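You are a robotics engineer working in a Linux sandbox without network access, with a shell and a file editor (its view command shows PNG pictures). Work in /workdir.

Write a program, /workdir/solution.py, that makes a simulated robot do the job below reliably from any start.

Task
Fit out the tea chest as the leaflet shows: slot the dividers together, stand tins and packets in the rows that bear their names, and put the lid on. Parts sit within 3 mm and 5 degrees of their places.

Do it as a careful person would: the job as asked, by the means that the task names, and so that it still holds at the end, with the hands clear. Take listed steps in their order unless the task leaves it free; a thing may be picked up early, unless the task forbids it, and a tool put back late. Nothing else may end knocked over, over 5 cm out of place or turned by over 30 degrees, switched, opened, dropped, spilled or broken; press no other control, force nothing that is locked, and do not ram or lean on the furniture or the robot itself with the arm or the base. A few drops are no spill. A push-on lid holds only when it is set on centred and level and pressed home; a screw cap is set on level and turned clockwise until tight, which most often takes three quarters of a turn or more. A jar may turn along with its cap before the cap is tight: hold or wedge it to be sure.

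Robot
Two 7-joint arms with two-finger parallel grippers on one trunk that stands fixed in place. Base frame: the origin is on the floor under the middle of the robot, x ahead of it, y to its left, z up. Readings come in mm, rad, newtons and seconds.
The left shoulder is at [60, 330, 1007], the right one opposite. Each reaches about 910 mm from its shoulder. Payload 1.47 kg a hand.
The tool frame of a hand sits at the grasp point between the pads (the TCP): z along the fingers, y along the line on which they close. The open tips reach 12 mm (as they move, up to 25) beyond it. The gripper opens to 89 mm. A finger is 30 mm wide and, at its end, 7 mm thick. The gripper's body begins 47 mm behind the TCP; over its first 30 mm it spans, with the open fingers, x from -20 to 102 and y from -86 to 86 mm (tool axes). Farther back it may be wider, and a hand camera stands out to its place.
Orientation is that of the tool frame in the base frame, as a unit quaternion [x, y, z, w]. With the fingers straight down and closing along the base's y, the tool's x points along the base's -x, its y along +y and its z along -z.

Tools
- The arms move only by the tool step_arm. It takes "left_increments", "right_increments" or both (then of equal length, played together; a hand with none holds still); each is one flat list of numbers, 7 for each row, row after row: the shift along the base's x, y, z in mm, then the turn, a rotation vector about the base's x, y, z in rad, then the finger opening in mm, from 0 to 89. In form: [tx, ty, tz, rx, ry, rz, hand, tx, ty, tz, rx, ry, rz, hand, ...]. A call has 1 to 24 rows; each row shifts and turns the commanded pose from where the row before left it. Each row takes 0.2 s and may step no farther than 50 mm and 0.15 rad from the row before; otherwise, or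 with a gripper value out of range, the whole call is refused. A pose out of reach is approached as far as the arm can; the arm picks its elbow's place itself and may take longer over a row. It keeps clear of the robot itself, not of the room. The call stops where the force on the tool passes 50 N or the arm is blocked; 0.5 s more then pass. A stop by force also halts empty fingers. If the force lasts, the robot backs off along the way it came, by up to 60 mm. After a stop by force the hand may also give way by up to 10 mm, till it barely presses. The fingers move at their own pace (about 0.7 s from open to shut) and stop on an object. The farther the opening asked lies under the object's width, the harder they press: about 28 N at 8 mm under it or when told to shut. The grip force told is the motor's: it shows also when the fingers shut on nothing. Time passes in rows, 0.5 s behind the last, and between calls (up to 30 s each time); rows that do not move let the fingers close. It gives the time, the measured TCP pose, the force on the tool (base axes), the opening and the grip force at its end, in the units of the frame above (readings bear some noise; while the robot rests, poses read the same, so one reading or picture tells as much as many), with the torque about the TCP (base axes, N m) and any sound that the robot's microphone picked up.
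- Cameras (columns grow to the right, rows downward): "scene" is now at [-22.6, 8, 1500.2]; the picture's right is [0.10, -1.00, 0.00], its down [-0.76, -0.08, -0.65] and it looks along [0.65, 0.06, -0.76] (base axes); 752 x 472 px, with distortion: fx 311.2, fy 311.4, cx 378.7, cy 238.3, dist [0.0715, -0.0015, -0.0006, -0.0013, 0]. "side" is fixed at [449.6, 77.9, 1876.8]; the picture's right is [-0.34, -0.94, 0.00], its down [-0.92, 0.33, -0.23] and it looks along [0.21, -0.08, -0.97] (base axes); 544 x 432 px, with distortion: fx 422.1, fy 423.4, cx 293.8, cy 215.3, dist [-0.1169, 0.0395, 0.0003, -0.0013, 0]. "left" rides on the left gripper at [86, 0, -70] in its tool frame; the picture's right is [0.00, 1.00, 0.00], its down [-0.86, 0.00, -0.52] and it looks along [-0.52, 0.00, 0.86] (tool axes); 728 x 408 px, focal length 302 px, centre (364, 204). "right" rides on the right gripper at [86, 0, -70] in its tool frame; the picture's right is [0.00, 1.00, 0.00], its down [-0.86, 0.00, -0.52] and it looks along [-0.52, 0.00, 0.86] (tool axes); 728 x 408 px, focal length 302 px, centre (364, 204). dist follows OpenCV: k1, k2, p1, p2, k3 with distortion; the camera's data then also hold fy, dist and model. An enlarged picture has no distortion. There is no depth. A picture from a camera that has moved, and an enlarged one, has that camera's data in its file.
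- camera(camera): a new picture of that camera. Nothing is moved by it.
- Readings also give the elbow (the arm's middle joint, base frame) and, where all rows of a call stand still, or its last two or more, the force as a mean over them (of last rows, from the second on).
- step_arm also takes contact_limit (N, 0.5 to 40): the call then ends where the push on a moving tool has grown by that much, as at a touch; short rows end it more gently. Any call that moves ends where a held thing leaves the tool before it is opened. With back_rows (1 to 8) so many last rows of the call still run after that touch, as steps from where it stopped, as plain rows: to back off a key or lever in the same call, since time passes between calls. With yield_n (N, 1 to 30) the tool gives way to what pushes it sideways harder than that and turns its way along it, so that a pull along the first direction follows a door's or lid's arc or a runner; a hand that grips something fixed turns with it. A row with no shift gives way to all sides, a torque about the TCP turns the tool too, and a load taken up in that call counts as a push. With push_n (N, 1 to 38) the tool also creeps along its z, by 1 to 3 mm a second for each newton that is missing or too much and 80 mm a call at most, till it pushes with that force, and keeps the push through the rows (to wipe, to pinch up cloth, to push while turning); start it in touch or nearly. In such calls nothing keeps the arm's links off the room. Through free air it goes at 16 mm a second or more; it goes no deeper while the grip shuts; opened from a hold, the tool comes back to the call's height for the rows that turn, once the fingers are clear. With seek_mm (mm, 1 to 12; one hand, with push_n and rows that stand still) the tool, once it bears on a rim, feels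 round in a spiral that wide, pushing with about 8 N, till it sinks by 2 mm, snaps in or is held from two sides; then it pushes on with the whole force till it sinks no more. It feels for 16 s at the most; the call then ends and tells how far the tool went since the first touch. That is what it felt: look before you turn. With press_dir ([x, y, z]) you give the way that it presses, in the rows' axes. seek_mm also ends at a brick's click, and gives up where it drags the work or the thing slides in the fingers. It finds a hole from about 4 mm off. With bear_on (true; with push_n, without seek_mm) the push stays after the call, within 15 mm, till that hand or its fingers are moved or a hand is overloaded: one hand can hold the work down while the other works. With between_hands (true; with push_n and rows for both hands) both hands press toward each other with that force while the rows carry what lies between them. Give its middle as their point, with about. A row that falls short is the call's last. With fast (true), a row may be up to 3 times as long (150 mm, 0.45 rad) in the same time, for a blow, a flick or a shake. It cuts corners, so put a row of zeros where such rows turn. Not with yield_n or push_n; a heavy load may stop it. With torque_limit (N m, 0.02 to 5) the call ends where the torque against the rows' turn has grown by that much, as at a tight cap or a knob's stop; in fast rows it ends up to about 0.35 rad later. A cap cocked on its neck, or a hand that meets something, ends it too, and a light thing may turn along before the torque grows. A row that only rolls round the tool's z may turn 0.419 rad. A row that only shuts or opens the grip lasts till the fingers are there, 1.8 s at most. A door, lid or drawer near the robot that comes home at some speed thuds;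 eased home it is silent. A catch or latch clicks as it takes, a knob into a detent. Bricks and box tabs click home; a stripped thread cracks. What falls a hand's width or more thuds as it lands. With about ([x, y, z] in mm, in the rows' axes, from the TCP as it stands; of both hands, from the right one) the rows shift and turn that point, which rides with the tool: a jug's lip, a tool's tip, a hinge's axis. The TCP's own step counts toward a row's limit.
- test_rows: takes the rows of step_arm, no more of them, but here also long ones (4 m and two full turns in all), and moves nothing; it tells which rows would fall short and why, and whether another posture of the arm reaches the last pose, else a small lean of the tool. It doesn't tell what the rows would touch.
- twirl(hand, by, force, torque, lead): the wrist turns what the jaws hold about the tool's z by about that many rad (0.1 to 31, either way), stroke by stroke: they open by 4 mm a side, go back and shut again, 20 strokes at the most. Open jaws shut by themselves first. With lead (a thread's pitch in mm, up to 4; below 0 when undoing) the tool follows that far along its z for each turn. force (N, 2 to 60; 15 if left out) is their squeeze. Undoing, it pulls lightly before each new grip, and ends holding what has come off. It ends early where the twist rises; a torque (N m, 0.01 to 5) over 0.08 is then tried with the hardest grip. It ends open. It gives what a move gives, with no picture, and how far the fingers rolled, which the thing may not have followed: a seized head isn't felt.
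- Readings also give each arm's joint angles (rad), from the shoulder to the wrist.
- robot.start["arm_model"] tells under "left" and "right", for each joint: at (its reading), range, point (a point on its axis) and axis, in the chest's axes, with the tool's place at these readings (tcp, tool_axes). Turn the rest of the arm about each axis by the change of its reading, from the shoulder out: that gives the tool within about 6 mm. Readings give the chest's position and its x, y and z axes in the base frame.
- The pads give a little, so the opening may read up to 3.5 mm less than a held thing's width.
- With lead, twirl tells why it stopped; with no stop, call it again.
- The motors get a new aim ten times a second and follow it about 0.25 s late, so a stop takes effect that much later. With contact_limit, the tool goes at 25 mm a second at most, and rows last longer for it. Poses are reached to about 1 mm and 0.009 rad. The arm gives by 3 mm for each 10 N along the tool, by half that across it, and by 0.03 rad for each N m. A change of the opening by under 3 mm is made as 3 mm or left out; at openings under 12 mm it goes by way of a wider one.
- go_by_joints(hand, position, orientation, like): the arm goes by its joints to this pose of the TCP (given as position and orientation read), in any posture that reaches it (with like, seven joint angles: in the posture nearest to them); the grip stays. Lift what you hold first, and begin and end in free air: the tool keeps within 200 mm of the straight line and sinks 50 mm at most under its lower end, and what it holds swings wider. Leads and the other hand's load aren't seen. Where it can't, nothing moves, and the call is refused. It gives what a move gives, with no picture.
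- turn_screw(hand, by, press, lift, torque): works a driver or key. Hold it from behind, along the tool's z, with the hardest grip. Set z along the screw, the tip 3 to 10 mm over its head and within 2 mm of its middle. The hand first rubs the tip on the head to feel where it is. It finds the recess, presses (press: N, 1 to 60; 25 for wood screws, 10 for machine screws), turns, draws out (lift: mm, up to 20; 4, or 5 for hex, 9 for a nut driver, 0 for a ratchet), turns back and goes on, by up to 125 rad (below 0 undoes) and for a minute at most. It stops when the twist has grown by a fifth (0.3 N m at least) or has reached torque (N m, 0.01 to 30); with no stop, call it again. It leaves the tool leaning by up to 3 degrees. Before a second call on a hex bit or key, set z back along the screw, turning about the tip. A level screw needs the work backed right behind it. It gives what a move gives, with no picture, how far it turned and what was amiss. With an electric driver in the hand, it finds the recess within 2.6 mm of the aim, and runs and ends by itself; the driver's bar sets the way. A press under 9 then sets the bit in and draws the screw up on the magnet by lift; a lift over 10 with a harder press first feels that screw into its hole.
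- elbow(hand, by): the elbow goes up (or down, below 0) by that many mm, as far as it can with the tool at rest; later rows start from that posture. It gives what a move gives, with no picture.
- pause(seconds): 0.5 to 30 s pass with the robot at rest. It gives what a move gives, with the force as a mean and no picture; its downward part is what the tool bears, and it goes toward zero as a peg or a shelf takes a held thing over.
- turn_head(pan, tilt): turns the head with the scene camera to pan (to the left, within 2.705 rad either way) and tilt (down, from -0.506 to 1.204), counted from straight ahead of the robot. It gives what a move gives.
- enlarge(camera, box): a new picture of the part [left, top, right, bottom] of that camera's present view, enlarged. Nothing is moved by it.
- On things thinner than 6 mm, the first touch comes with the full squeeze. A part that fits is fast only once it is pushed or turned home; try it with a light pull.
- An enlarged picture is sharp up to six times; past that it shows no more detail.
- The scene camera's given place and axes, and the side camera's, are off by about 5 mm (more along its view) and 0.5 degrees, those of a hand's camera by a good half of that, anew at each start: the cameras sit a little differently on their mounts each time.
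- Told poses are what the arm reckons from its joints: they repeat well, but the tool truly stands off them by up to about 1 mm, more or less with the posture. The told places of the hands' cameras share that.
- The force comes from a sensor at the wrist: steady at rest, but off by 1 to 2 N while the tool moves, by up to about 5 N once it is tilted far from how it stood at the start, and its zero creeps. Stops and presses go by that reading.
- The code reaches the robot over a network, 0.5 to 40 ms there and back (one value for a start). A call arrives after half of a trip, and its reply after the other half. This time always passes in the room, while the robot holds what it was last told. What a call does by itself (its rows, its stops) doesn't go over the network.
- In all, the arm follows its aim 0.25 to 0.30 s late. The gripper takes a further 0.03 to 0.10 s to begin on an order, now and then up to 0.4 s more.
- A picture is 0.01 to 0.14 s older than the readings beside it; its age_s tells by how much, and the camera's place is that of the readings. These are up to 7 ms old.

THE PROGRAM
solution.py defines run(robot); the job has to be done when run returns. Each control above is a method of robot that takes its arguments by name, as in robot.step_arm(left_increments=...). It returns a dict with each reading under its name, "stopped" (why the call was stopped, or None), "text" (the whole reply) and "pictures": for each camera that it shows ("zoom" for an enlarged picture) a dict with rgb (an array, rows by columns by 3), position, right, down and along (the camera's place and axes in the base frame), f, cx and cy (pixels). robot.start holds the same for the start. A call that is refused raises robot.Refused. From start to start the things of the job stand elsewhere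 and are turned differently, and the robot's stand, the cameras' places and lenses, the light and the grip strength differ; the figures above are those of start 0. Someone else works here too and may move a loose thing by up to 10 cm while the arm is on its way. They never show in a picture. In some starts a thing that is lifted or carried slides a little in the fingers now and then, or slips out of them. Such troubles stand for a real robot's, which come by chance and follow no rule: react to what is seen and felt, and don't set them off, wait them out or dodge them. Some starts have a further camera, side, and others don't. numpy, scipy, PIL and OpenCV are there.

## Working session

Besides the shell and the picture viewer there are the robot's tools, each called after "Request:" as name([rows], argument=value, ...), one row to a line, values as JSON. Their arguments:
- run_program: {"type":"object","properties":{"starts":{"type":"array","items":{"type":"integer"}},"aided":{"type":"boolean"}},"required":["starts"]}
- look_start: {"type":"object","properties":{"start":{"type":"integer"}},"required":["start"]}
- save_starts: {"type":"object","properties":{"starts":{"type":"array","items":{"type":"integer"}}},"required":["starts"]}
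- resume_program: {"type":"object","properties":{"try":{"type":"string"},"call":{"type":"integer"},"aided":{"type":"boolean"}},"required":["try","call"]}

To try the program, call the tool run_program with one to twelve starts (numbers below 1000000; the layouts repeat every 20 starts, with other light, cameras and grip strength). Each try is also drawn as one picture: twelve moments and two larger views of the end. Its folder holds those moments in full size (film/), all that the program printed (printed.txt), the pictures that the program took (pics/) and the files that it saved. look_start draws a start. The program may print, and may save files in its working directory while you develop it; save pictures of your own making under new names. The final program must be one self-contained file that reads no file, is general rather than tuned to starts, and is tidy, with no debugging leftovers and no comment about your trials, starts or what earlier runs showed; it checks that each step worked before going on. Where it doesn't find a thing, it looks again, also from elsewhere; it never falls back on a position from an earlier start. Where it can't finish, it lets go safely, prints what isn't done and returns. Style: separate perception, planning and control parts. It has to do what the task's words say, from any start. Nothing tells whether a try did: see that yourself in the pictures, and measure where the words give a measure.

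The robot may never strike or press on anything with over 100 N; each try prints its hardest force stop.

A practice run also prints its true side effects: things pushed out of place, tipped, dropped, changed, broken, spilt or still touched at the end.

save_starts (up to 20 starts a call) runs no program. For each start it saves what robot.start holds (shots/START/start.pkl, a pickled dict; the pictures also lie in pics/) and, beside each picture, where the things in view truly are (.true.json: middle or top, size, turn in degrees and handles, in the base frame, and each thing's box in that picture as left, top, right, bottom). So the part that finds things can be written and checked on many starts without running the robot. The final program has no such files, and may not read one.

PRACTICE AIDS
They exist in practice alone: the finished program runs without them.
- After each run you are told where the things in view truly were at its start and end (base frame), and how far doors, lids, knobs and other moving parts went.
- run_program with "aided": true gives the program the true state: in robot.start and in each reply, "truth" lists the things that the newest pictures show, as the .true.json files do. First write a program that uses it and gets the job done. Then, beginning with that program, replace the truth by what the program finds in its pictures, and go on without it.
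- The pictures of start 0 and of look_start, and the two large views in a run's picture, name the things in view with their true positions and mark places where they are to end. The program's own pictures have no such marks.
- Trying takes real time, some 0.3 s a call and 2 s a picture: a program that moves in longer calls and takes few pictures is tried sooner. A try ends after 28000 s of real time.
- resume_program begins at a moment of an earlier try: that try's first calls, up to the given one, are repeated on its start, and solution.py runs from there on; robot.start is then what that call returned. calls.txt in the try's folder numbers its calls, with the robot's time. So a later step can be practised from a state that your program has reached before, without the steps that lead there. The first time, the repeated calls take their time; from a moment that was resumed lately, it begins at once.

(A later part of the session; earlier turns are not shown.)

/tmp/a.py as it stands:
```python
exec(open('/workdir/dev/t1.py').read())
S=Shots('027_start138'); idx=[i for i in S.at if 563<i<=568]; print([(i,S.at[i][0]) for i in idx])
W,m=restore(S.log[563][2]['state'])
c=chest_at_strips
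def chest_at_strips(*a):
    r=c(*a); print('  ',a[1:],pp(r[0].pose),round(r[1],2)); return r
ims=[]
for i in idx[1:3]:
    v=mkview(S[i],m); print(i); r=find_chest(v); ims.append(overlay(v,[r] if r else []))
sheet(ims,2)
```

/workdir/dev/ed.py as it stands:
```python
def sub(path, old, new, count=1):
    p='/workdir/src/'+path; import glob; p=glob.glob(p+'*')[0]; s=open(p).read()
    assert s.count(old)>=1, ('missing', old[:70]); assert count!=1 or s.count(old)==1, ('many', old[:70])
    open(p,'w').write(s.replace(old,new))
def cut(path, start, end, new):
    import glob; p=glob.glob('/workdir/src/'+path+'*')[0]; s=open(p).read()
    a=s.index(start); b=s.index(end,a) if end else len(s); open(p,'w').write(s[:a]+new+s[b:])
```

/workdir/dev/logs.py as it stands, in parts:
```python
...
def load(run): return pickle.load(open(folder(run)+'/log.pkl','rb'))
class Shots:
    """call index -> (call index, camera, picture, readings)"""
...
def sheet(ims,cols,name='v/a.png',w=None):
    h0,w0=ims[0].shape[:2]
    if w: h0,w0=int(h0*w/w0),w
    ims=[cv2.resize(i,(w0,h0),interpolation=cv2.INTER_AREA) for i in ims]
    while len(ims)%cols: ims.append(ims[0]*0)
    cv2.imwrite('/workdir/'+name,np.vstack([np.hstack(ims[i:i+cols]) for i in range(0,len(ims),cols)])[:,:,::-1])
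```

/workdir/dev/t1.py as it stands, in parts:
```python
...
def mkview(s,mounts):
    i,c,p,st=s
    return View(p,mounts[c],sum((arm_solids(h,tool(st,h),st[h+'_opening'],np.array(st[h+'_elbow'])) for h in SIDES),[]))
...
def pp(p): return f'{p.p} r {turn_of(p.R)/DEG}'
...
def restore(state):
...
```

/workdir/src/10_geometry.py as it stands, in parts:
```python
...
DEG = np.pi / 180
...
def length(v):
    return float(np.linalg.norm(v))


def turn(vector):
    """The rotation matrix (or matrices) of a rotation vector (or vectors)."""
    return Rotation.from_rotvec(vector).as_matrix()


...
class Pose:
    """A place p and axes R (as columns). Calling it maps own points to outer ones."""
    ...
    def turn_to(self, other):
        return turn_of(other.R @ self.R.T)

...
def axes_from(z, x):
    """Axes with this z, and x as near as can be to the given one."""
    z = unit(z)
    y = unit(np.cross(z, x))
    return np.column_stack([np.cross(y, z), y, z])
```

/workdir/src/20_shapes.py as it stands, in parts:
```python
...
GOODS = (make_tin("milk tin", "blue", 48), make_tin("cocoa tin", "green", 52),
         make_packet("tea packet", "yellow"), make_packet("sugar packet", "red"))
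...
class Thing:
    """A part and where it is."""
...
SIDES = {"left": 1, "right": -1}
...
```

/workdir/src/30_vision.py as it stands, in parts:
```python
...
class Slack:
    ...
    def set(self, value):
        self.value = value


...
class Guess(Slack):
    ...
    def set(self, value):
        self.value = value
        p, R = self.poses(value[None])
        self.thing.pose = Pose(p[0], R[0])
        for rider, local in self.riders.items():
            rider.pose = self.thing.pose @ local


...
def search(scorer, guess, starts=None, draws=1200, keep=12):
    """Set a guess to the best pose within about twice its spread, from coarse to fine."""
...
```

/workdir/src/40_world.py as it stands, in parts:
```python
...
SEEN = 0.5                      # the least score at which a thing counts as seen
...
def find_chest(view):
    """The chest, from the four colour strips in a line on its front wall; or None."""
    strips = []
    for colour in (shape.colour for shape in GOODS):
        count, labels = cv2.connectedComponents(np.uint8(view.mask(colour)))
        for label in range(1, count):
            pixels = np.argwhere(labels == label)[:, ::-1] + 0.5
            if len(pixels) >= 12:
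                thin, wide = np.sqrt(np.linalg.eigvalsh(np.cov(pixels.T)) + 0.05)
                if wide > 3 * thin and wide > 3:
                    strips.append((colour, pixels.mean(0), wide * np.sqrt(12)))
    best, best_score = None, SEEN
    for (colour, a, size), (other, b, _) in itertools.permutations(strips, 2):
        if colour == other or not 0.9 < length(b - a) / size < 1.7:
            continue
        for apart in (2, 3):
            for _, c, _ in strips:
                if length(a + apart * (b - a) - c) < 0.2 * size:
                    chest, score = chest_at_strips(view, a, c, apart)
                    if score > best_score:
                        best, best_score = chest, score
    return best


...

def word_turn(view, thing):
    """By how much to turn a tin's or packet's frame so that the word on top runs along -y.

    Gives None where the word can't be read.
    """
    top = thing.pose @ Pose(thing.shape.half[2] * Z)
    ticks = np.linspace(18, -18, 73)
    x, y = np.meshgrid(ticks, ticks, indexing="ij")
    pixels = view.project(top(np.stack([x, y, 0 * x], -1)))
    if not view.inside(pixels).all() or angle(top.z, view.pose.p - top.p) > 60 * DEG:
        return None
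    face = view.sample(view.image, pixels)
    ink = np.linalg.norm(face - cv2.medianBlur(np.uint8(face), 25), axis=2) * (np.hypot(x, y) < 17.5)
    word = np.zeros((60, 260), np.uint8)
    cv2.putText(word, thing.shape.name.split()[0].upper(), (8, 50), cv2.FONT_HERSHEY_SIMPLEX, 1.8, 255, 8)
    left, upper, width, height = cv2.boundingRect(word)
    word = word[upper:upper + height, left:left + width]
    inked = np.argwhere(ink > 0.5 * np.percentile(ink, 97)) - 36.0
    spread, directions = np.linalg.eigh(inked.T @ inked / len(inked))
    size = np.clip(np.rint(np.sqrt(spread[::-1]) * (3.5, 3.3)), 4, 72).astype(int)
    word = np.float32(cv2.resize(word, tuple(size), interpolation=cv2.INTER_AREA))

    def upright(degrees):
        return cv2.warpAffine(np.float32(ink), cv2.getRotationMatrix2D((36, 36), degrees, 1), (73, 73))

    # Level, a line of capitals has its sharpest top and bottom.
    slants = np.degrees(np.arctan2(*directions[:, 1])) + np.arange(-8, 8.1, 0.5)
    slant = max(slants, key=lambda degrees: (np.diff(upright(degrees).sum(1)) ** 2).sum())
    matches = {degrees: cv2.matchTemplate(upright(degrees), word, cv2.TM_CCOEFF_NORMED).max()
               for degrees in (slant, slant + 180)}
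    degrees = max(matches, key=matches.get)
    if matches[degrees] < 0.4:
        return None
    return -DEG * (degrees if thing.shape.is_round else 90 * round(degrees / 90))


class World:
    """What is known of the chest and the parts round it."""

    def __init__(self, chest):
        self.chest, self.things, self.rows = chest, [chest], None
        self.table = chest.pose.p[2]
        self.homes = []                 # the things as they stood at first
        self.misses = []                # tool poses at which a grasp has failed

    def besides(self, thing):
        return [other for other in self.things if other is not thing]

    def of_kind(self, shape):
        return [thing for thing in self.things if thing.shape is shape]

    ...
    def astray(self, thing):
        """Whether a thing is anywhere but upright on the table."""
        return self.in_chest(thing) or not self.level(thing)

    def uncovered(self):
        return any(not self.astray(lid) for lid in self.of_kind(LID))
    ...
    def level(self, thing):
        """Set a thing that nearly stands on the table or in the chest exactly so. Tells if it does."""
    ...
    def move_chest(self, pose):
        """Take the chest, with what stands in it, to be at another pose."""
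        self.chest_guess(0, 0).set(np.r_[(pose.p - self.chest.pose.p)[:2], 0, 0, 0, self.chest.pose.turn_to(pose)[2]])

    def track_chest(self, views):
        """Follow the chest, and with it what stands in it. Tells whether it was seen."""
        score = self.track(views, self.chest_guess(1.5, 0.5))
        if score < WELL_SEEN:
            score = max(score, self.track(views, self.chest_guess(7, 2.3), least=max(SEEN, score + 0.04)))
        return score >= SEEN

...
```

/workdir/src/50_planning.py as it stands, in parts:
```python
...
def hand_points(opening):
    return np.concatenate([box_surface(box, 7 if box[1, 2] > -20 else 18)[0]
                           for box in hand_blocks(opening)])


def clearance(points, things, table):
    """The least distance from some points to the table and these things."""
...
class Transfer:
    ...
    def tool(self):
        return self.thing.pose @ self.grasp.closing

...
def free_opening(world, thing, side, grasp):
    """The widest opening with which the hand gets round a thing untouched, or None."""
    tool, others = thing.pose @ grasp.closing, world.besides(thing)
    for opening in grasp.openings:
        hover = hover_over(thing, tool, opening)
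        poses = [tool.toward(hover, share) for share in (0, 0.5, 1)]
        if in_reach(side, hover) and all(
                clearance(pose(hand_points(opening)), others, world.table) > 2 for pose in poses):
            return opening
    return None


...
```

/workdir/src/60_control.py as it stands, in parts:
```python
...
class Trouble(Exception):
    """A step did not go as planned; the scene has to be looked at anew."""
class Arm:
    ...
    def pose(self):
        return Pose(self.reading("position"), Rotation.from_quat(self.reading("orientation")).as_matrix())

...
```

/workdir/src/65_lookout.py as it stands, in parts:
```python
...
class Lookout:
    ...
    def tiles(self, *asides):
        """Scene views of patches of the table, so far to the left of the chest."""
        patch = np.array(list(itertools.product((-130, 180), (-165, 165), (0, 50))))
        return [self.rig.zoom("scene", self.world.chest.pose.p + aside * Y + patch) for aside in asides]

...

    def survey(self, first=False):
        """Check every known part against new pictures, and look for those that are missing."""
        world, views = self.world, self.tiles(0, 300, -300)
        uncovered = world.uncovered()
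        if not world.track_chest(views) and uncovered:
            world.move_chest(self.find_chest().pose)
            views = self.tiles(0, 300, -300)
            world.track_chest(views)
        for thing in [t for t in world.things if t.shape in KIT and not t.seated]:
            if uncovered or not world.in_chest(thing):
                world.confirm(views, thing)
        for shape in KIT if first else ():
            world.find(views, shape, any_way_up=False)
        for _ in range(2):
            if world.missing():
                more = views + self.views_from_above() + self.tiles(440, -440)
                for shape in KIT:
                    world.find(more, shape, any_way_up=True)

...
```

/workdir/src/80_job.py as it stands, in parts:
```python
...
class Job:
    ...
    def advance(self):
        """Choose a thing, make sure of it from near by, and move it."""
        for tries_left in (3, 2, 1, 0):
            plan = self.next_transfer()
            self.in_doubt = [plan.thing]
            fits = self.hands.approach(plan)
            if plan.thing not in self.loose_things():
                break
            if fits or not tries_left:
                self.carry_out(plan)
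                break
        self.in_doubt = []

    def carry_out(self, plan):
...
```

View /workdir/v/a.png

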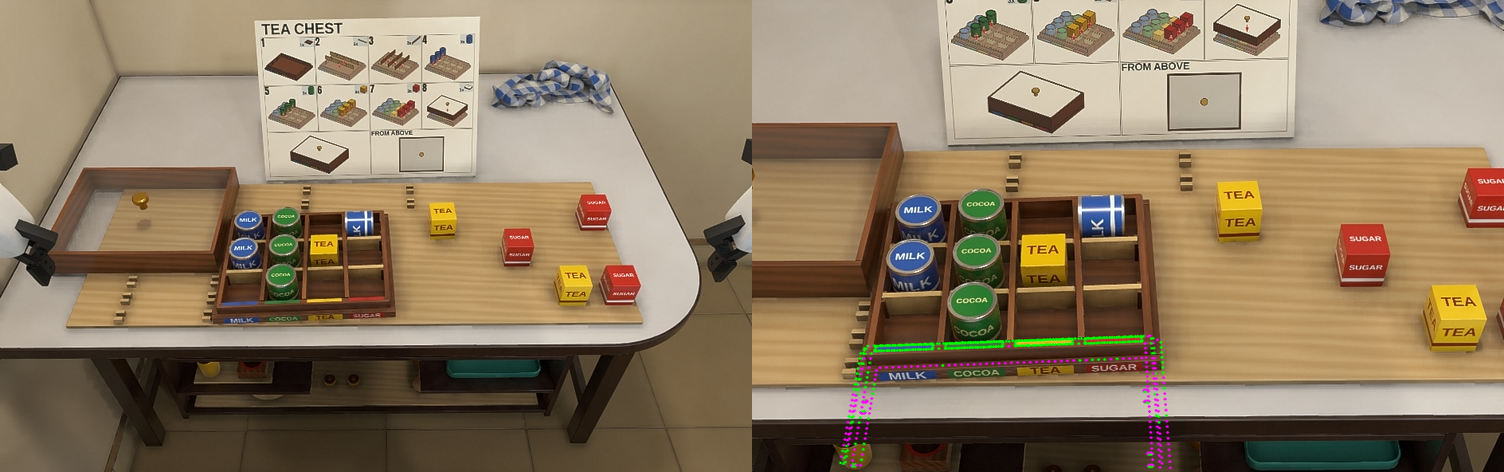

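```bash
cd /workdir; python3 - <<'E'
import sys; sys.path.insert(0,'dev')
from ed import *
cut('40','    best, best_score = None, SEEN\n    for (colour, a, size)','\n\ndef chest_at_strips','''    lines = set()
    for (colour, a, size), (other, b, _), (_, c, _) in itertools.permutations(strips, 3):
        if colour != other and 0.9 < length(b - a) / size < 1.7:
            for apart in (2, 3):
                if length(a + apart * (b - a) - c) < 0.2 * size:
                    lines |= {(tuple(a), tuple(c), apart), (tuple(c), tuple(a), apart)}
    found = [chest_at_strips(view, *line) for line in sorted(lines)]
    chest, score = max(found, key=lambda result: result[1], default=(None, 0))
    return chest if score > SEEN else None
''')
sub('65','''        if not world.track_chest(views) and uncovered:
            world.move_chest(self.find_chest().pose)
            views = self.tiles(0, 300, -300)
            world.track_chest(views)
''','''        if not world.track_chest(views) and uncovered:
            views = self.find_chest_again()
''')
sub('65','''    def survey(self, first=False):''','''    def find_chest_again(self):
        """Follow a chest that has been moved far. Gives views of the table round it."""
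        known = self.world.chest.pose
        self.world.move_chest(self.find_chest().pose)
        views = self.tiles(0, 300, -300)
        if not self.world.track_chest(views):
            self.world.move_chest(known)
            raise Trouble("the chest is not seen")
        return views

    def survey(self, first=False):''')
E
sed -n '/^def find_chest/,/^def chest_at/p' src/40_world.py | tail -16; python3 /tmp/a.py; grep -n "TROUBLE\|DROPPED\|FILLED\|FOUND" runs/027_start139/notes.txt | cut -c1-150 | tail -42
```

```text
            if len(pixels) >= 12:
                thin, wide = np.sqrt(np.linalg.eigvalsh(np.cov(pixels.T)) + 0.05)
                if wide > 3 * thin and wide > 3:
                    strips.append((colour, pixels.mean(0), wide * np.sqrt(12)))
    lines = set()
    for (colour, a, size), (other, b, _), (_, c, _) in itertools.permutations(strips, 3):
        if colour != other and 0.9 < length(b - a) / size < 1.7:
            for apart in (2, 3):
                if length(a + apart * (b - a) - c) < 0.2 * size:
                    lines |= {(tuple(a), tuple(c), apart), (tuple(c), tuple(a), apart)}
    found = [chest_at_strips(view, *line) for line in sorted(lines)]
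    chest, score = max(found, key=lambda result: result[1], default=(None, 0))
    return chest if score > SEEN else None


def chest_at_strips(view, first, later, apart):
[(565, 'scene'), (566, 'scene'), (567, 'scene'), (568, 'scene')]
566
   ((np.float64(238.95569620253164), np.float64(303.3607594936709)), (np.float64(366.0703125), np.float64(298.6171875)), 3) [664.35 125.55 725.16] r [0.   0.   2.44] 0.67
   ((np.float64(366.0703125), np.float64(298.6171875)), (np.float64(238.95569620253164), np.float64(303.3607594936709)), 3) [468.12 118.54 723.37] r [  -0.     -0.   -177.67] 0.36
567
   ((np.float64(151.984), np.float64(347.808)), (np.float64(361.5428134556575), np.float64(339.6406727828746)), 3) [662.66 125.64 726.84] r [0.  0.  2.4] 0.68
   ((np.float64(361.5428134556575), np.float64(339.6406727828746)), (np.float64(151.984), np.float64(347.808)), 3) [462.41 117.13 730.16] r [  -0.     -0.   -177.72] 0.51
428:[333] DROPPED milk tin row 10 of 14 [ 601.8 -164.5  842.8]
429:[333] TROUBLE dropped on purpose
454:[350] FOUND milk tin [ 618.1 -144.8  751.3] yaw -61.8 up [-61.7 -28.2] Z -0.04 | true-est [-0.1 -0.2  0.7] yaw -62.0 tilt 90
464:[357] DROPPED milk tin row 4 of 25 [ 683.7 -267.   845.4]
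465:[357] TROUBLE dropped on purpose
490:[374] FOUND milk tin [ 728.7 -346.   750.7] yaw 37.2 up [ 37.2 -52.7] Z -0.03 | true-est [-1.7  1.   0.3] yaw -144.0 tilt 90
501:[374] FOUND cocoa tin [ 683.9 -393.5  753.6] yaw 0.0 up [0. 0.] | true-est [0.1 0.5 0.4] yaw -93.0 tilt 0
516:[374] FOUND sugar packet [ 768.9 -388.2  752.6] yaw -0.1 up [0. 0.] | true-est [0.1 0.2 0.4] yaw -90.0 tilt 0
534:[388] FILLED milk tin misfit 99.98
548:[399] DROPPED milk tin row 9 of 25 [650.5 -53.3 838.3]
549:[399] TROUBLE dropped on purpose
575:[416] FOUND milk tin [ 637.7 -159.7  750.8] yaw 2.9 up [  2.9 -86.6] Z -0.03 | true-est [-0.7  1.7  1.2] yaw 2.0 tilt 90
592:[429] FILLED milk tin misfit 99.66
601:[436] TROUBLE the right arm fell short
633:[458] FOUND milk tin [ 598.7 -160.   751.4] yaw -60.1 up [-60.1 -29.9] Z -0.02 | true-est [ 1.3 -0.   0.6] yaw -60.0 tilt 90
642:[464] TROUBLE the right arm fell short
674:[486] FOUND milk tin [ 604.  -167.5  751.1] yaw -60.2 up [-60.2 -29.8] Z -0.02 | true-est [1.  0.5 0.9] yaw -61.0 tilt 90
692:[500] FILLED milk tin misfit 102.61
701:[507] DROPPED cocoa tin row 4 of 19 [ 760.8 -189.5  844.6]
702:[507] TROUBLE dropped on purpose
728:[524] FOUND cocoa tin [ 769.6 -235.6  753.6] yaw -102.9 up [0. 0.] | true-est [-0.6  0.6  0.4] yaw -90.0 tilt 0
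747:[537] FILLED cocoa tin misfit 0.49
756:[544] DROPPED cocoa tin row 4 of 25 [ 682.5 -345.4  842.7]
757:[544] TROUBLE dropped on purpose
784:[561] FOUND cocoa tin [ 683.9 -390.5  753.6] yaw 0.0 up [0. 0.] | true-est [0.1 0.5 0.4] yaw -94.0 tilt 0
804:[576] FILLED cocoa tin misfit 0.08
827:[592] FILLED cocoa tin misfit 0.27
845:[605] FILLED tea packet misfit 0.36
862:[617] FILLED tea packet misfit 0.17
881:[631] FILLED tea packet misfit 0.03
900:[645] FILLED sugar packet misfit 0.17
918:[658] FILLED sugar packet misfit 0.21
937:[672] FILLED sugar packet misfit 0.34
946:[679] TROUBLE the milk tin slipped out of the fingers
972:[696] FOUND milk tin [ 753.  -187.9  751.2] yaw -75.7 up [-75.7 -14.3] Z 0.01 | true-est [ 1.  -0.1 -0.2] yaw -75.0 tilt 90
989:[709] FILLED milk tin misfit 175.54
1011:[725] FILLED milk tin misfit 0.26
1030:[738] TROUBLE the milk tin is not where it was
1057:[755] FOUND milk tin [ 598.  -294.6  751.9] yaw -90.0 up [-89.   0.] Z 0.02 | true-est [ 2.  -0.4  0.1] yaw 90.0 tilt 90
1074:[768] FILLED milk tin misfit 175.39
1096:[784] FILLED milk tin misfit 0.19
1148:[825] FILLED lid misfit 0.0
```

```bash
cd /workdir; ./nt 027_start139 428 436 | grep -v "n9" | cut -c1-210;  ./nt 027_start139 458 464 | grep -v "n9\|n3"; ./nt 027_start139 632 672 | grep -v "n9\|n3" | grep "track sugar\|PLAN"; python3 - <<'E'
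import sys; sys.path.insert(0,'/workdir/dev')
from logs import *
L=load('027_start139')
for i in (436,464): print(L[i][2]['text'][:900]); print(L[i][2]['right_joint angles'])
E
```

```text
[428] r t608 n5 [-42.9 -13.5 101.5] -> [556.5 -173.6 908. ] F [-0.3 0.2 0.6] op 56.0 
[429] FILLED milk tin misfit 99.66
[429] PLAN milk tin [599.3 -160.1 749.5] yaw -59.7 up [-59.7 -30.3] Z -0.00 right cost 50 w 47.0 op 53 toolz [75.2 32.1 -57.6] -> rescue [599.5 -160.3 751.6] yaw -40.0 up [0. 0.] cpu 164
[430] r t615 n10 [145. 249.6 -188.1] -> [574.6 -170.9 810.4] F [-0.2 0.7 0.9] op 53.2 
[431] track milk t n1 0.68 [598.6 -160.8 751.1] yaw -59.5 up [-59.5 -30.5] Z -0.01 d [0.3 1.6 0.9] [0.6 0.2 -0. ] | [0.4 0.8 0.9] yaw -60.0 tilt 90
[431] approach True
[432] r t616 n1 [-1. -0.7 2.9] -> [573.3 -170.5 815.2] F [-0.2 0.3 0.4] op 53.2 
[433] r t619 n10 [0.3 -1.1 -45.4] -> [573.9 -172. 769.3] F [-0.5 0.4 0.6] op 53.2 
[434] r t620 n1 [-0.3 0.4 0.5] -> [573.5 -171. 770.5] F [-0.5 0.3 0.5] op 53.2 
[435] r t620 n1 [0. 0. 0.] -> [573.7 -172. 770.8] F [0.3 0.2 0.6] op 46.9 
[436] TROUBLE the right arm fell short
[458] FOUND milk tin [598.7 -160. 751.4] yaw -60.1 up [-60.1 -29.9] Z -0.02 | [1.3 -0. 0.6] yaw -60.0 tilt 90
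[458] SURVEYED missing [] cpu 179
[458] PLAN milk tin [598.7 -160. 751.4] yaw -60.1 up [-60.1 -29.9] Z -0.02 right cost 51 w 47.0 op 58 toolz [76.1 31.9 -56.5] -> rescue [599.5 -160.3 751.6] yaw -40.0 up [0. 0.] cpu 179
[459] r t668 n10 [144.2 249.9 -186.5] -> [573.2 -171.4 812.5] F [-0.2 -0.3 0.4] op 58.1 
[460] track milk t n1 0.68 [598.8 -161.1 751.7] yaw -59.7 up [-59.7 -30.3] Z -0.01 d [1. 0.3 0.5] [-0.6 0.4 -0. ] | [1.2 1.1 0.3] yaw -60.0 tilt 90
[460] approach True
[461] r t670 n1 [0.7 -0.3 1.3] -> [574.6 -171.1 815.2] F [0.1 0. 0.8] op 58.1 
[463] r t673 n1 [0. 0. 0.] -> [573.5 -171.4 770.4] F [-0.1 0. -0.4] op 46.9 
[464] TROUBLE the right arm fell short
[633] track sugar n1 0.87 [683.9 -237.4 752.3] yaw 90.0 up [0. -0.] d [-0.2 -1.3 -0.3] [0. 0. 0.6] | [0.1 1.4 0.7] yaw -90.0 tilt 0
[638] track sugar n1 0.87 [738.1 -59.4 798.7] yaw 0.3 up [-0.7 0.1] d [1.5 -0.3 -0.9] [-0.1 0.4 -0.2] | [-1.1 0.4 -0.7] yaw -180.0 tilt 0
[645] track sugar n1 0.61 [735.9 -59. 760.6] yaw 0.4 up [-0. -0.] d [-0.3 0.3 0.3] [0. -0. 0.4] | [-0.9 0. 0.4] yaw -180.0 tilt 0
[645] PLAN sugar packet [599. -388.2 752.6] yaw 0.0 up [0. 0.] right cost 0 w 44.0 op 61 toolz [10.5 0. -99.5] -> place [670.2 -59.3 760.3] yaw 0.1 up [-0. 0.] cpu 241
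[647] track sugar n1 0.85 [599.7 -388.3 752.3] yaw -0.3 up [-0. 0.] d [0.7 -0.1 -0.3] [-0. -0. -0.3] | [-0.7 0.3 0.7] yaw -90.0 tilt 0
[653] track sugar n1 0.88 [670.4 -59.5 798.7] yaw -0.2 up [-0.7 -0. ] d [0.5 -0.4 -0.8] [0.2 0.4 -0. ] | [-1.4 -0.5 -0.7] yaw -90.0 tilt 0
[658] track sugar n1 0.70 [669.8 -58.9 760.7] yaw 0.6 up [0. -0.] d [-0.3 0.4 0.4] [0. 0. 0.5] | [-0.8 -0.1 0.3] yaw -90.0 tilt 0
[658] PLAN sugar packet [768.9 -388.2 752.6] yaw -0.1 up [0. 0.] right cost 18 w 44.0 op 50 toolz [-0. -10.5 -99.5] -> place [604. -59.4 760.3] yaw 0.1 up [-0. 0.] cpu 243
[660] track sugar n1 0.84 [770.3 -390.2 752.7] yaw 0.3 up [-0. -0.] d [1.4 -2. 0.1] [0. -0. 0.4] | [-1.3 2.2 0.3] yaw -90.0 tilt 0
[665] track sugar n1 0.79 [604.1 -57.8 798. ] yaw 0.1 up [-0.4 1.2] d [-0.7 -1.4 0.2] [0.3 1.3 0. ] | [-1.1 0.8 1. ] yaw -90.0 tilt 0
[672] track sugar n1 0.75 [605. -59.5 760.4] yaw -0.1 up [0. -0.] d [-0.4 0.9 0.3] [0. 0. -0.1] | [-1. 1.5 0.6] yaw -90.0 tilt 0
[672] PLAN milk tin [770.4 -167.2 752.8] yaw -89.2 up [-87.1 -0.3] Z -0.05 right cost 26 w 47.0 op 64 toolz [74.2 0.3 -67. ] -> rescue [599. -388.2 751.6] yaw -40.0 up [0. 0.] cpu 245
time_s: 623.6
left_position: [431.0, 419.0, 1000.4]
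left_orientation: [0.996, 0.0, 0.088, -0.001]
left_wrist_force: [-0.4, 0.7, -0.7]
left_moment: [-0.1, -0.12, 0.0]
left_opening: 64.0
left_grasp_force: 0.1
left_joint angles: [-0.035, -0.463, -0.197, 2.426, -0.061, 0.998, -0.19]
left_elbow: [-25.0, 337.0, 1292.1]
right_position: [594.0, -154.6, 802.0]
right_orientation: [0.898, 0.425, 0.031, 0.112]
right_wrist_force: [-0.4, -0.3, -0.8]
right_moment: [0.06, -0.05, 0.02]
right_opening: 46.9
right_grasp_force: 27.9
right_joint angles: [3.058, -1.492, -1.604, 1.119, 1.436, -1.649, -3.0]
right_elbow: [356.0, -301.8, 1028.0]
right hand out of reach, approached as far as the arm can: row 12 (row 12: joint 1, 6 at its end (1 is at the shoulder); short by 6.0 mm and 0.122 rad)
right joints allow a turn about the tool's z of: [5.934, 0.0]
chest position: [0.2, 0.1, 1007.0]
chest axes: [[1.0, -0.00
[3.058, -1.492, -1.604, 1.119, 1.436, -1.649, -3.0]
time_s: 675.9
left_position: [430.5, 420.0, 1000.3]
left_orientation: [0.996, 0.0, 0.088, 0.001]
left_wrist_force: [-0.3, 1.0, -0.4]
left_moment: [-0.16, -0.1, -0.01]
left_opening: 64.0
left_grasp_force: 0.1
left_joint angles: [-0.042, -0.463, -0.194, 2.428, -0.056, 0.997, -0.197]
left_elbow: [-25.0, 337.0, 1292.0]
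right_position: [593.9, -155.1, 803.0]
right_orientation: [0.896, 0.427, 0.029, 0.115]
right_wrist_force: [0.1, 0.0, -1.0]
right_moment: [0.01, 0.0, 0.0]
right_opening: 46.9
right_grasp_force: 28.0
right_joint angles: [3.063, -1.487, -1.611, 1.114, 1.442, -1.651, -3.009]
right_elbow: [354.7, -301.1, 1029.9]
right hand out of reach, approached as far as the arm can: row 12 (row 12: joint 1, 6 at its end (1 is at the shoulder); short by 6.0 mm and 0.122 rad)
right joints allow a turn about the tool's z of: [5.934, 0.0]
chest position: [0.3, 0.1, 1007.0]
chest axes: [[1.0, -0.000
[3.063, -1.487, -1.611, 1.114, 1.442, -1.651, -3.009]
```

```bash
cd /workdir; grep -n "sugar" runs/027_start139/notes.txt | grep "PLAN\|FOUND" | cut -c1-200; cat > /tmp/a.py <<'E'
exec(open('/workdir/dev/t1.py').read())
S=Shots('027_start139'); W,m=restore(S.log[634][2]['state']); v=mkview(S[633],m)
t=min(W.of_kind(GOODS[3]),key=lambda t:length(t.pose.p-(684,-237,752))); print(pp(t.pose),word_turn(v,t))
sheet([v.rgb],1)
import collections
for f in sorted(glob.glob('/workdir/runs/*/log.pkl')):
    r=f.split('/')[-2]
    if r[:3]<'010': continue
    L=load(r); out=[]; 
    for h in SIDES:
        low=[(i,l[2][h+'_joint angles'][5],'out of reach' in l[2].get('text','')) for i,l in enumerate(L) if not isinstance(l[2],str) and h+'_joint angles' in l[2] and l[2][h+'_joint angles'][5]<0.25 and (h+'_increments' in l[1])]
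        for k,g in itertools.groupby(enumerate(low),lambda a:(a[1][0]-a[0]*3)//1000):
            pass
        grp=[]
        for x in low:
            if grp and x[0]-grp[-1][-1][0]<6: grp[-1].append(x)
            else: grp.append([x])
        out+=[f"{h[0]}{g[0][0]}:{min(x[1] for x in g):.1f}{'!'*any(x[2] for x in g)}" for g in grp]
    if out: print(r,*out)
E
python3 /tmp/a.py
```

```text
516:[374] FOUND sugar packet [ 768.9 -388.2  752.6] yaw -0.1 up [0. 0.] | true-est [0.1 0.2 0.4] yaw -90.0 tilt 0
882:[631] PLAN sugar packet [ 684.  -236.1  752.6] yaw 89.4 up [0. 0.] right cost 6 w 44.0 op 61 toolz [  0.1  10.5 -99.5] -> place [736.5 -59.1 760.4] yaw 0.1 up [-0.  0.] cpu 239
901:[645] PLAN sugar packet [ 599.  -388.2  752.6] yaw 0.0 up [0. 0.] right cost 0 w 44.0 op 61 toolz [ 10.5   0.  -99.5] -> place [670.2 -59.3 760.3] yaw 0.1 up [-0.  0.] cpu 241
919:[658] PLAN sugar packet [ 768.9 -388.2  752.6] yaw -0.1 up [0. 0.] right cost 18 w 44.0 op 50 toolz [ -0.  -10.5 -99.5] -> place [604.  -59.4 760.3] yaw 0.1 up [-0.  0.] cpu 243
[ 683.88 -237.44  752.28] r [ 0.   -0.   90.03] None
014_start111 r388:-0.7 r517:0.0 r640:0.1 r679:0.1 r1224:0.0
014_start112 r408:-0.8 r446:-0.5
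015_start111 r368:0.1
015_start114 r304:0.2 r330:0.2 r389:0.0 r439:-0.5 r580:-0.7
015_start115 r320:0.1 r456:-1.0 r543:-0.1
015_start116 r350:0.2 r578:-0.7
020_start120 l105:0.1 r509:0.2
021_start120 l180:0.1
024_start117 l18:-0.2
025_start115 l163:-0.3 l171:-0.3 r585:-0.9 r640:0.2
025_start121 r607:-0.5
025_start123 r312:0.2 r402:0.1 r570:-0.3
025_start125 l492:0.1 r392:0.2
027_start135 r308:0.2 r331:0.0 r417:0.2
027_start137 r304:0.2 r328:0.2 r353:0.0 r377:0.1 r472:0.1 r531:-0.6 r563:0.2 r701:-0.8
027_start138 r364:0.1
027_start139 r306:0.2 r351:0.0 r377:0.2 r430:-1.6! r459:-1.7! r525:0.1 r673:-0.3 r697:0.2 r712:0.1 r756:-0.9
027_start140 r302:0.2 r340:-0.0 r380:-0.7 r465:0.1 r491:0.1
```

View /workdir/v/a.png

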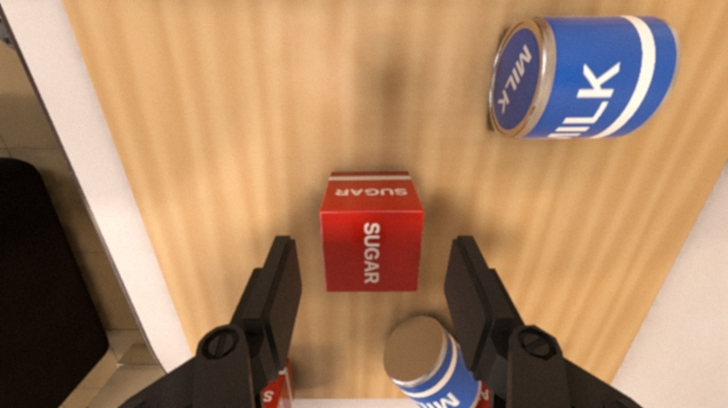

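```bash
cd /workdir; cat dev/t23.py; cat > /tmp/a.py <<'E'
exec(open('/workdir/dev/t1.py').read())
import inspect
src=open('/workdir/src/40_world.py').read(); src=src[src.index('def word_turn'):src.index('class World')]
src=src.replace("    degrees = max(matches","    print(size,slant,slants[[0,-1]],matches); sheet([np.uint8(face),np.uint8(np.dstack([ink]*3).clip(0,255)),np.uint8(np.dstack([upright(slant)]*3).clip(0,255))],3,w=300)\n    degrees = max(matches")
exec(src)
S=Shots('027_start139'); W,m=restore(S.log[634][2]['state']); v=mkview(S[633],m)
t=min(W.of_kind(GOODS[3]),key=lambda t:length(t.pose.p-(684,-237,752))); print(pp(t.pose),word_turn(v,t))
E
python3 /tmp/a.py
```

```text
# word_turn against truth, for held tins (measure_load) and standing ones
exec(open('/workdir/dev/t1.py').read())
import re
def cases(prefix):
    for f in sorted(glob.glob(f'/workdir/runs/{prefix}*')):
        run=f.split('/')[-1]; S=Shots(run)
        for l in open(f+'/notes.txt'):
            m=re.match(r'\[(\d+)\]\s+track (milk t|cocoa) +n1 ([\d.]+) \[([^\]]*)\] yaw (\S+) up \[([^\]]*)\].*\| true-est \[([^\]]*)\] yaw (\S+) tilt',l)
            if m and float(m[3])>.5:
                c=int(m[1]); W,mo=restore(S.log[c][2]['state']); p=np.array(m[4].split(),float); up=np.array(m[6].split(),float)*DEG
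                shape=GOODS[m[2]=='cocoa']; t=Thing(shape,Pose(p,axes_from((up[0],up[1],1),turn(float(m[5])*DEG*Z)[:,0])))
                kind='held' if p[2]>785 else 'placed' if p[1]>0 else 'start'
                yield run,c,mkview(S[c],mo),t,kind,float(m[8])+90-float(m[5])
if __name__=='__main__':
    res={}
    for run,c,v,t,kind,true in cases(sys.argv[1]):
        r=word_turn(v,t); res.setdefault((t.shape.name,kind),[]).append(np.nan if r is None else r/DEG-true)
    np.set_printoptions(precision=1)
    for k,x in sorted(res.items()): x=np.array(x); print(k,len(x),'none',np.isnan(x).sum(),'mean %.1f sd %.1f'%(np.nanmean(x),np.nanstd(x)),np.nanmin(x),np.nanmax(x))
[71 12] -90.15446108515239 [-98.15 -82.15] {np.float64(-90.15446108515239): np.float32(0.18752578), np.float64(89.84553891484761): np.float32(0.38205898)}
[ 683.88 -237.44  752.28] r [ 0.   -0.   90.03] None
```

View /workdir/v/a.png

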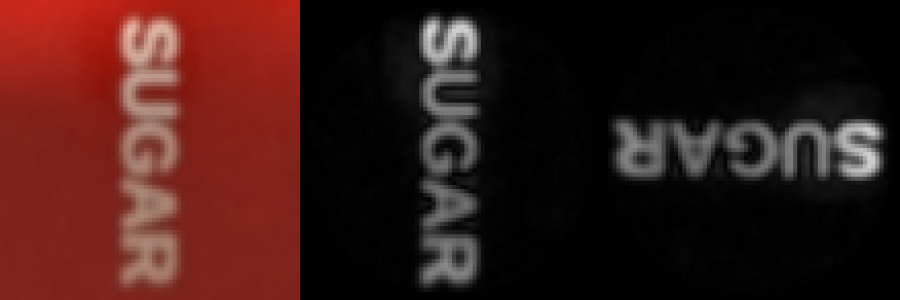

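```bash
cd /workdir; cat > dev/t27.py <<'E'
# word_turn variants against truth for all goods
exec(open('/workdir/dev/t1.py').read())
import re, pickle, os
def cases(prefix):
    for f in sorted(glob.glob(f'/workdir/runs/{prefix}*')):
        run=f.split('/')[-1]; S=Shots(run)
        if run=='027_start136': continue
        for l in open(f+'/notes.txt'):
            m=re.match(r'\[(\d+)\]\s+track (milk t|cocoa|tea pa|sugar) +n1 ([\d.]+) \[([^\]]*)\] yaw (\S+) up \[([^\]]*)\] d.*\| true-est \[([^\]]*)\] yaw (\S+) tilt (\S+)',l)
            if m and float(m[3])>.5 and float(m[9])<8:
                c=int(m[1]); W,mo=restore(S.log[c][2]['state']); p=np.array(m[4].split(),float); up=np.array(m[6].split(),float)*DEG
                shape=GOODS[['milk t','cocoa','tea pa','sugar'].index(m[2])]; t=Thing(shape,Pose(p,axes_from((up[0],up[1],1),turn(float(m[5])*DEG*Z)[:,0])))
                kind='held' if p[2]>785 else 'placed' if p[1]>-90 else 'start'
                if kind=='start' or kind=='held' and shape.is_round: yield run,c,mkview(S[c],mo),t,kind,float(m[8])+90-float(m[5])
src=open('/workdir/src/40_world.py').read(); src=src[src.index('def word_turn'):src.index('class World')]
V={'now':src}
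for c in (0.75,0.6): V[f'clip{c}']=src.replace("    inked = np.argwhere(ink > 0.5 * np.percentile(ink, 97))",f"    ink = np.minimum(ink, {c} * np.percentile(ink, 97))\n    inked = np.argwhere(ink > {0.45/c if c>.7 else 0.6} * ink.max())")
F={}
for k,s in V.items(): exec(s); F[k]=word_turn
res={}
for run,c,v,t,kind,true in cases(sys.argv[1]):
    for k,f in F.items():
        r=f(v,t); res.setdefault((t.shape.name,kind,k),[]).append(np.nan if r is None else (r/DEG-true+180)%360-180)
for k,x in sorted(res.items()): x=np.array(x); print(k,len(x),'none',np.isnan(x).sum(),'gross',(abs(x)>20).sum(),'mean %.1f sd %.1f'%(np.nanmean(x[abs(x)<20]),np.nanstd(x[abs(x)<20])),'max %.1f'%abs(x[abs(x)<20]).max())
E
python3 dev/t27.py '02[67]'
```

```text
('cocoa tin', 'held', 'clip0.6') 47 none 1 gross 0 mean 0.0 sd 0.4 max 1.2
('cocoa tin', 'held', 'clip0.75') 47 none 1 gross 0 mean 0.0 sd 0.4 max 1.0
('cocoa tin', 'held', 'now') 47 none 1 gross 0 mean 0.0 sd 0.4 max 1.2
('cocoa tin', 'start', 'clip0.6') 53 none 0 gross 0 mean 0.0 sd 0.3 max 1.1
('cocoa tin', 'start', 'clip0.75') 53 none 0 gross 0 mean 0.0 sd 0.2 max 0.7
('cocoa tin', 'start', 'now') 53 none 0 gross 0 mean 0.0 sd 0.3 max 1.0
('milk tin', 'held', 'clip0.6') 47 none 1 gross 0 mean -0.4 sd 0.6 max 1.7
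('milk tin', 'held', 'clip0.75') 47 none 0 gross 0 mean -0.4 sd 0.7 max 1.8
('milk tin', 'held', 'now') 47 none 0 gross 0 mean -0.4 sd 0.6 max 1.9
('milk tin', 'start', 'clip0.6') 78 none 8 gross 0 mean -0.1 sd 0.3 max 1.1
('milk tin', 'start', 'clip0.75') 78 none 8 gross 0 mean -0.1 sd 0.3 max 1.2
('milk tin', 'start', 'now') 78 none 8 gross 0 mean -0.1 sd 0.3 max 1.0
('sugar packet', 'start', 'clip0.6') 50 none 0 gross 0 mean -0.1 sd 0.2 max 0.5
('sugar packet', 'start', 'clip0.75') 50 none 0 gross 0 mean -0.1 sd 0.2 max 0.5
('sugar packet', 'start', 'now') 50 none 1 gross 0 mean -0.1 sd 0.2 max 0.5
('tea packet', 'start', 'clip0.6') 53 none 0 gross 0 mean -0.2 sd 0.2 max 0.7
('tea packet', 'start', 'clip0.75') 53 none 0 gross 0 mean -0.2 sd 0.2 max 0.7
('tea packet', 'start', 'now') 53 none 0 gross 0 mean -0.2 sd 0.2 max 0.7
```

```bash
cd /workdir; python3 - <<'E'
import sys; sys.path.insert(0,'dev')
from ed import *
sub('40','''    inked = np.argwhere(ink > 0.5 * np.percentile(ink, 97)) - 36.0
''','''    ink = np.minimum(ink, 0.75 * np.percentile(ink, 97))
    inked = np.argwhere(ink > 0.6 * ink.max()) - 36.0
''')
sub('40','''                self.level(thing)
                self.things.append(thing)
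''','''                if self.level(thing) and shape in GOODS:
                    # Till its word is read, it is taken to face as nearly as it can like the chest.
                    step, turned = (1 if shape.is_round else 90) * DEG, self.chest.pose.turn_to(thing.pose)[2]
                    thing.pose = thing.pose.turned(-step * round(turned / step) * Z)
                self.things.append(thing)
''')
sub('80','''                self.carry_out(plan)
                break
''','''                self.world.misses.append(plan.tool)     # it counts as one till the move has worked
                self.carry_out(plan)
                self.world.misses.pop()
                break
''')
E
./nt 027_start135 497 506 | grep -v "n9\|n3"; ./nt 027_start135 473 482 | grep -v "n9\|n3"
```

```text
[497] FOUND milk tin [605. -52.6 759.8] yaw 176.8 up [3.2 86.7] Z -0.01 | [-0. -1.4 0.2] yaw -3.0 tilt 90
[497] SURVEYED missing [] cpu 211
[497] PLAN milk tin [605. -52.6 759.8] yaw 176.8 up [3.2 86.7] Z -0.01 right cost 175 w 48.0 op 65 toolz [-0. -1.2 -100. ] -> rescue [599.4 -160.3 751.4] yaw -60.0 up [-60. -30.] Z -0.00 cpu 212
[498] r t760 n12 [174.6 367.7 -188.6] -> [605.6 -52.4 811.9] F [-0.3 -0.5 0. ] op 64.8 
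[499] track chest n1 0.77 [668.4 40.2 728.4] yaw -0.2 up [-0. -0.] d [-0. 0.5 0.5] [-0. -0. -0.] 
[499] track milk t n1 0.79 [603.9 -52.1 759.9] yaw 176.8 up [3.2 86.8] Z 0.00 d [1.2 -0.3 -0.1] [-0.8 0.1 0. ] | [1.1 -1.9 0.1] yaw -3.0 tilt 90
[499] approach True
[500] r t762 n1 [-1.8 0.2 -0.7] -> [602.8 -51.5 810.6] F [-0.2 -0.5 0.1] op 64.8 
[501] r t764 n6 [1. -0.7 -25.8] -> [604.3 -52.5 784.2] F [-0.3 -0.5 0.2] op 64.8 
[502] r t765 n1 [-0.5 0.3 0.6] -> [604.5 -52.2 784.4] F [-0.3 -0.4 0.3] op 64.8 
[503] r t766 n1 [0. 0. 0.] -> [605.2 -51.7 787. ] F [-0.8 -0.3 3.2] op 48.0 
[504] TROUBLE the milk tin slipped out of the fingers
[505] r t769 n5 [-37.2 -18.3 83. ] -> [566.3 -82.1 907.7] F [0.3 -0.2 0.2] op 33.9 
[506] SURVEY
[473] FOUND milk tin [598.1 13.5 769. ] yaw -84.5 up [-45.9 -3. ] Z 0.69 | [0.9 -0.5 0. ] yaw 47.0 tilt 46
[473] SURVEYED missing [] cpu 194
[473] PLAN milk tin [598.1 13.5 769. ] yaw -84.5 up [-45.9 -3. ] Z 0.69 right cost 16 w 47.0 op 53 toolz [32.4 8.8 -94.2] -> rescue [599.4 -160.3 751.9] yaw -80.0 up [0. 0.] cpu 195
[474] r t715 n13 [160.3 431.7 -160.3] -> [591.7 10.3 840. ] F [0.2 0.3 0. ] op 53.1 
[475] track chest n1 0.68 [668.2 40.7 728.3] yaw -0.2 up [-0. -0.] d [-0.2 1. 0.5] [-0. -0. 0.] 
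[475] track milk t n1 0.72 [597.9 14. 769.7] yaw -84.9 up [-45.1 -2.4] d [0.5 0.3 0.2] [-0.9 -0.6 -0. ] | [1.1 -1. -0.7] yaw 47.0 tilt 46
[475] approach True
[476] r t717 n1 [-1.6 1.7 0.6] -> [588.9 12.3 839.9] F [0.2 0.3 0.1] op 53.1 
[477] r t720 n10 [1.2 -0.3 -46.5] -> [590.5 13.3 794.2] F [-0.2 0.3 0. ] op 53.1 
[478] r t720 n1 [-0.4 -1.3 -0.8] -> [589.9 11.7 793.6] F [0. 0.6 -0.1] op 53.1 
[479] r t721 n1 [0. 0. 0.] -> [590.2 11.8 793.9] F [1.5 -0.5 0.6] op 46.7 
[480] DROPPED milk tin row 7 of 13 [608.4 -135.5 834.1]
[480] TROUBLE dropped on purpose
[481] r t726 n5 [-34.8 -12.3 73.8] -> [572.2 -148.6 904.7] F [-0.2 -0.5 -0.2] op 60.8 
[482] SURVEY
```

```bash
cd /workdir; cat > /tmp/a.py <<'E'
import glob,re
for f in sorted(glob.glob('/workdir/runs/0[12]*/notes.txt')):
    L=open(f).read().split('\n')
    for i,l in enumerate(L):
        m=re.match(r'\[(\d+)\] PLAN (\w+) \w+ \[([^\]]*)\].* Z (\S+) right cost (\d+) w (\S+) op (\d+) toolz \[([^\]]*)\] -> rescue',l)
        if m and 'divider' not in l:
            p=[float(x) for x in m[3].split()]
            if not (p[1]>-95 and p[1]<170): continue
            rest=[]
            for k in L[i+1:i+40]:
                if 'PLAN' in k: rest.append('replan'); break
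                if 'TROUBLE' in k or 'FILLED' in k: rest.append(k[:60]); break
                g=re.search(r'n1 \[0\. 0\. 0\.\] -> \[([^\]]*)\] F \[([^\]]*)\] op (\S+)',k)
                if g and not rest: rest.append(f'z+{float(g[1].split()[2])-p[2]:.0f} F {g[2]} op {g[3]}')
            print(f.split('/')[-2],m[1],m[2],p,m[4],'w',m[6],'op',m[7],'tz',m[8].split()[2],*rest)
E
python3 /tmp/a.py | sed 's/  */ /g'
```

```text
014_start111 347 milk [664.7, 5.0, 759.9] -0.03 w 48.0 op 65 tz -100. z+32 F -0.3 -0.1 0. op 48.0 [354] TROUBLE dropped on purpose
014_start111 372 milk [675.9, 2.5, 759.9] -0.02 w 48.0 op 65 tz -100. z+32 F 0.3 -0.4 0.2 op 48.0 [384] FILLED milk tin misfit 98.8
014_start111 427 milk [732.0, -63.2, 760.4] 0.01 w 48.0 op 65 tz -98.8 z+29 F -0.1 0. 0.1 op 48.0 [439] FILLED milk tin misfit 100.09
015_start114 286 milk [670.2, -55.9, 759.4] -0.02 w 48.0 op 65 tz -100. z+33 F 0.1 0.5 0.8 op 47.9 [301] FILLED milk tin misfit 99.64
015_start114 380 cocoa [732.0, -53.2, 770.2] 0.61 w 47.0 op 64 tz -90.5 replan
015_start114 382 cocoa [731.5, -53.7, 769.9] 0.61 w 47.0 op 64 tz -90.3 z+24 F -1.1 0.1 1.8 op 46.7 [397] FILLED cocoa tin misfit 128.44
015_start114 433 cocoa [672.0, -58.5, 769.9] 0.55 w 47.0 op 64 tz -97.1 z+24 F 0. 0.1 0.1 op 46.0 [446] FILLED cocoa tin misfit 153.82
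015_start115 371 tea [733.3, -52.6, 766.7] 0.53 w 44.0 op 61 tz -97.1 replan
015_start115 373 tea [733.9, -52.8, 767.8] 0.54 w 44.0 op 61 tz -96.7 z+24 F -0.3 0. 0.8 op 43.5 [385] FILLED tea packet misfit 55.45
015_start115 447 tea [667.8, -51.8, 767.3] 0.57 w 44.0 op 61 tz -100. replan
015_start115 449 tea [668.8, -52.1, 768.0] 0.58 w 44.0 op 61 tz -100. z+26 F 0.2 0. 0. op 43.5 [463] FILLED tea packet misfit 106.24
015_start116 320 milk [668.8, 14.4, 759.5] -0.04 w 48.0 op 65 tz -99.9 z+27 F -0.1 -2.4 3.1 op 48.3 [332] TROUBLE the milk tin is not where it was
025_start121 441 cocoa [673.7, 6.0, 760.2] -0.02 w 52.0 op 69 tz -100. z+26 F -2. -0.2 2.6 op 52.0 [456] FILLED cocoa tin misfit 154.43
025_start123 296 milk [670.3, -59.7, 760.2] -0.02 w 48.0 op 65 tz -100. z+34 F 0.5 0.3 -0.2 op 48.1 [311] FILLED milk tin misfit 99.36
027_start135 283 milk [676.1, -60.3, 759.4] -0.03 w 48.0 op 65 tz -100. z+33 F -1.4 0.1 0.6 op 48.3 [290] TROUBLE dropped on purpose
027_start135 449 milk [596.8, 7.6, 760.4] 0.00 w 48.0 op 65 tz -100. z+32 F 1.9 -0.5 0.9 op 48.3 [456] TROUBLE dropped on purpose
027_start135 473 milk [598.1, 13.5, 769.0] 0.69 w 47.0 op 53 tz -94.2 z+25 F 1.5 -0.5 0.6 op 46.7 [480] TROUBLE dropped on purpose
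027_start135 497 milk [605.0, -52.6, 759.8] -0.01 w 48.0 op 65 tz -100. z+27 F -0.8 -0.3 3.2 op 48.0 [504] TROUBLE the milk tin slipped out of the fingers
027_start136 563 milk [670.4, -59.5, 747.6] -0.02 w 48.0 op 65 tz -100. replan
027_start136 565 milk [670.4, -63.9, 747.9] 0.00 w 48.0 op 65 tz -100. [570] TROUBLE the fingers missed the milk tin
027_start136 587 milk [670.3, -59.6, 747.8] -0.02 w 48.0 op 65 tz -98.8 replan
027_start136 589 milk [670.2, -63.5, 747.6] -0.01 w 48.0 op 65 tz -100. replan
027_start136 592 milk [672.2, -56.6, 746.3] 0.01 w 48.0 op 65 tz -100. replan
027_start136 595 milk [670.5, -62.3, 745.3] -0.01 w 48.0 op 65 tz -100. [601] TROUBLE the fingers missed the milk tin
027_start136 618 milk [669.2, -59.6, 746.8] -0.08 w 48.0 op 65 tz -98.5 replan
027_start136 620 milk [670.0, -65.6, 748.5] -0.00 w 48.0 op 65 tz -95.2 [625] TROUBLE the fingers missed the milk tin
027_start136 642 milk [670.1, -59.4, 747.6] -0.03 w 48.0 op 65 tz -95.4 [647] TROUBLE the fingers missed the milk tin
027_start136 664 milk [670.4, -59.5, 747.6] -0.02 w 48.0 op 65 tz -95. replan
027_start136 666 milk [671.7, -52.7, 747.3] 0.00 w 48.0 op 65 tz -100. replan
027_start136 669 milk [671.2, -55.3, 745.2] 0.01 w 48.0 op 65 tz -100. replan
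027_start136 671 milk [670.3, -58.9, 742.8] 0.00 w 48.0 op 65 tz -100. [676] TROUBLE the fingers missed the milk tin
027_start136 693 milk [670.4, -59.5, 747.6] -0.02 w 48.0 op 65 tz -95. replan
027_start136 695 milk [671.8, -52.0, 746.3] 0.01 w 48.0 op 65 tz -100. replan
027_start136 698 milk [671.1, -57.8, 745.0] 0.01 w 48.0 op 65 tz -98.8 [703] TROUBLE the fingers missed the milk tin
027_start136 720 milk [670.4, -59.5, 747.6] -0.02 w 48.0 op 65 tz -95. replan
027_start136 722 milk [671.2, -55.4, 746.7] -0.02 w 48.0 op 65 tz -100. replan
027_start136 725 milk [671.0, -58.1, 745.6] 0.01 w 48.0 op 65 tz -100. [731] TROUBLE the fingers missed the milk tin
027_start136 748 milk [670.4, -59.2, 747.6] -0.03 w 48.0 op 65 tz -95. replan
027_start136 750 milk [672.3, -49.4, 750.0] -0.01 w 48.0 op 65 tz -100. replan
027_start136 752 milk [672.8, -54.6, 749.3] 0.01 w 48.0 op 65 tz -98.8 z+37 F -1.7 -0.1 2.1 op 54.0 [760] TROUBLE the fingers missed the milk tin
027_start136 777 milk [671.2, -59.1, 747.7] -0.03 w 48.0 op 65 tz -95.2 replan
027_start136 779 milk [673.1, -48.7, 749.3] -0.01 w 48.0 op 59 tz -98.7 [782] TROUBLE the milk tin is not where it was
027_start137 288 milk [672.4, -55.9, 759.9] -0.03 w 48.0 op 65 tz -100. z+32 F 0.8 -0.3 1.4 op 48.1 [303] FILLED milk tin misfit 98.43
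027_start139 326 milk [732.3, -58.6, 759.7] -0.03 w 48.0 op 65 tz -98.7 z+32 F -0.4 -0.2 0.7 op 47.9 [333] TROUBLE dropped on purpose
027_start140 287 milk [674.7, 13.9, 759.0] -0.02 w 48.0 op 65 tz -100. z+33 F -0.1 -1.9 0.3 op 48.0 [301] FILLED milk tin misfit 99.43
```

```bash
cd /workdir; python3 - <<'E'
import sys; sys.path.insert(0,'dev')
from ed import *
sub('50','''    tool, others = thing.pose @ grasp.closing, world.besides(thing)
    for opening in grasp.openings:
''','''    tool, others = thing.pose @ grasp.closing, world.besides(thing)
    if clearance(tool(hand_points(round(grasp.width))), others, -np.inf) < 0:
        return None                     # the finger tips reach farther as they close
    for opening in grasp.openings:
''')
E
./mkd 0.5 0 0 12
```

```text
2399 solution.py
```

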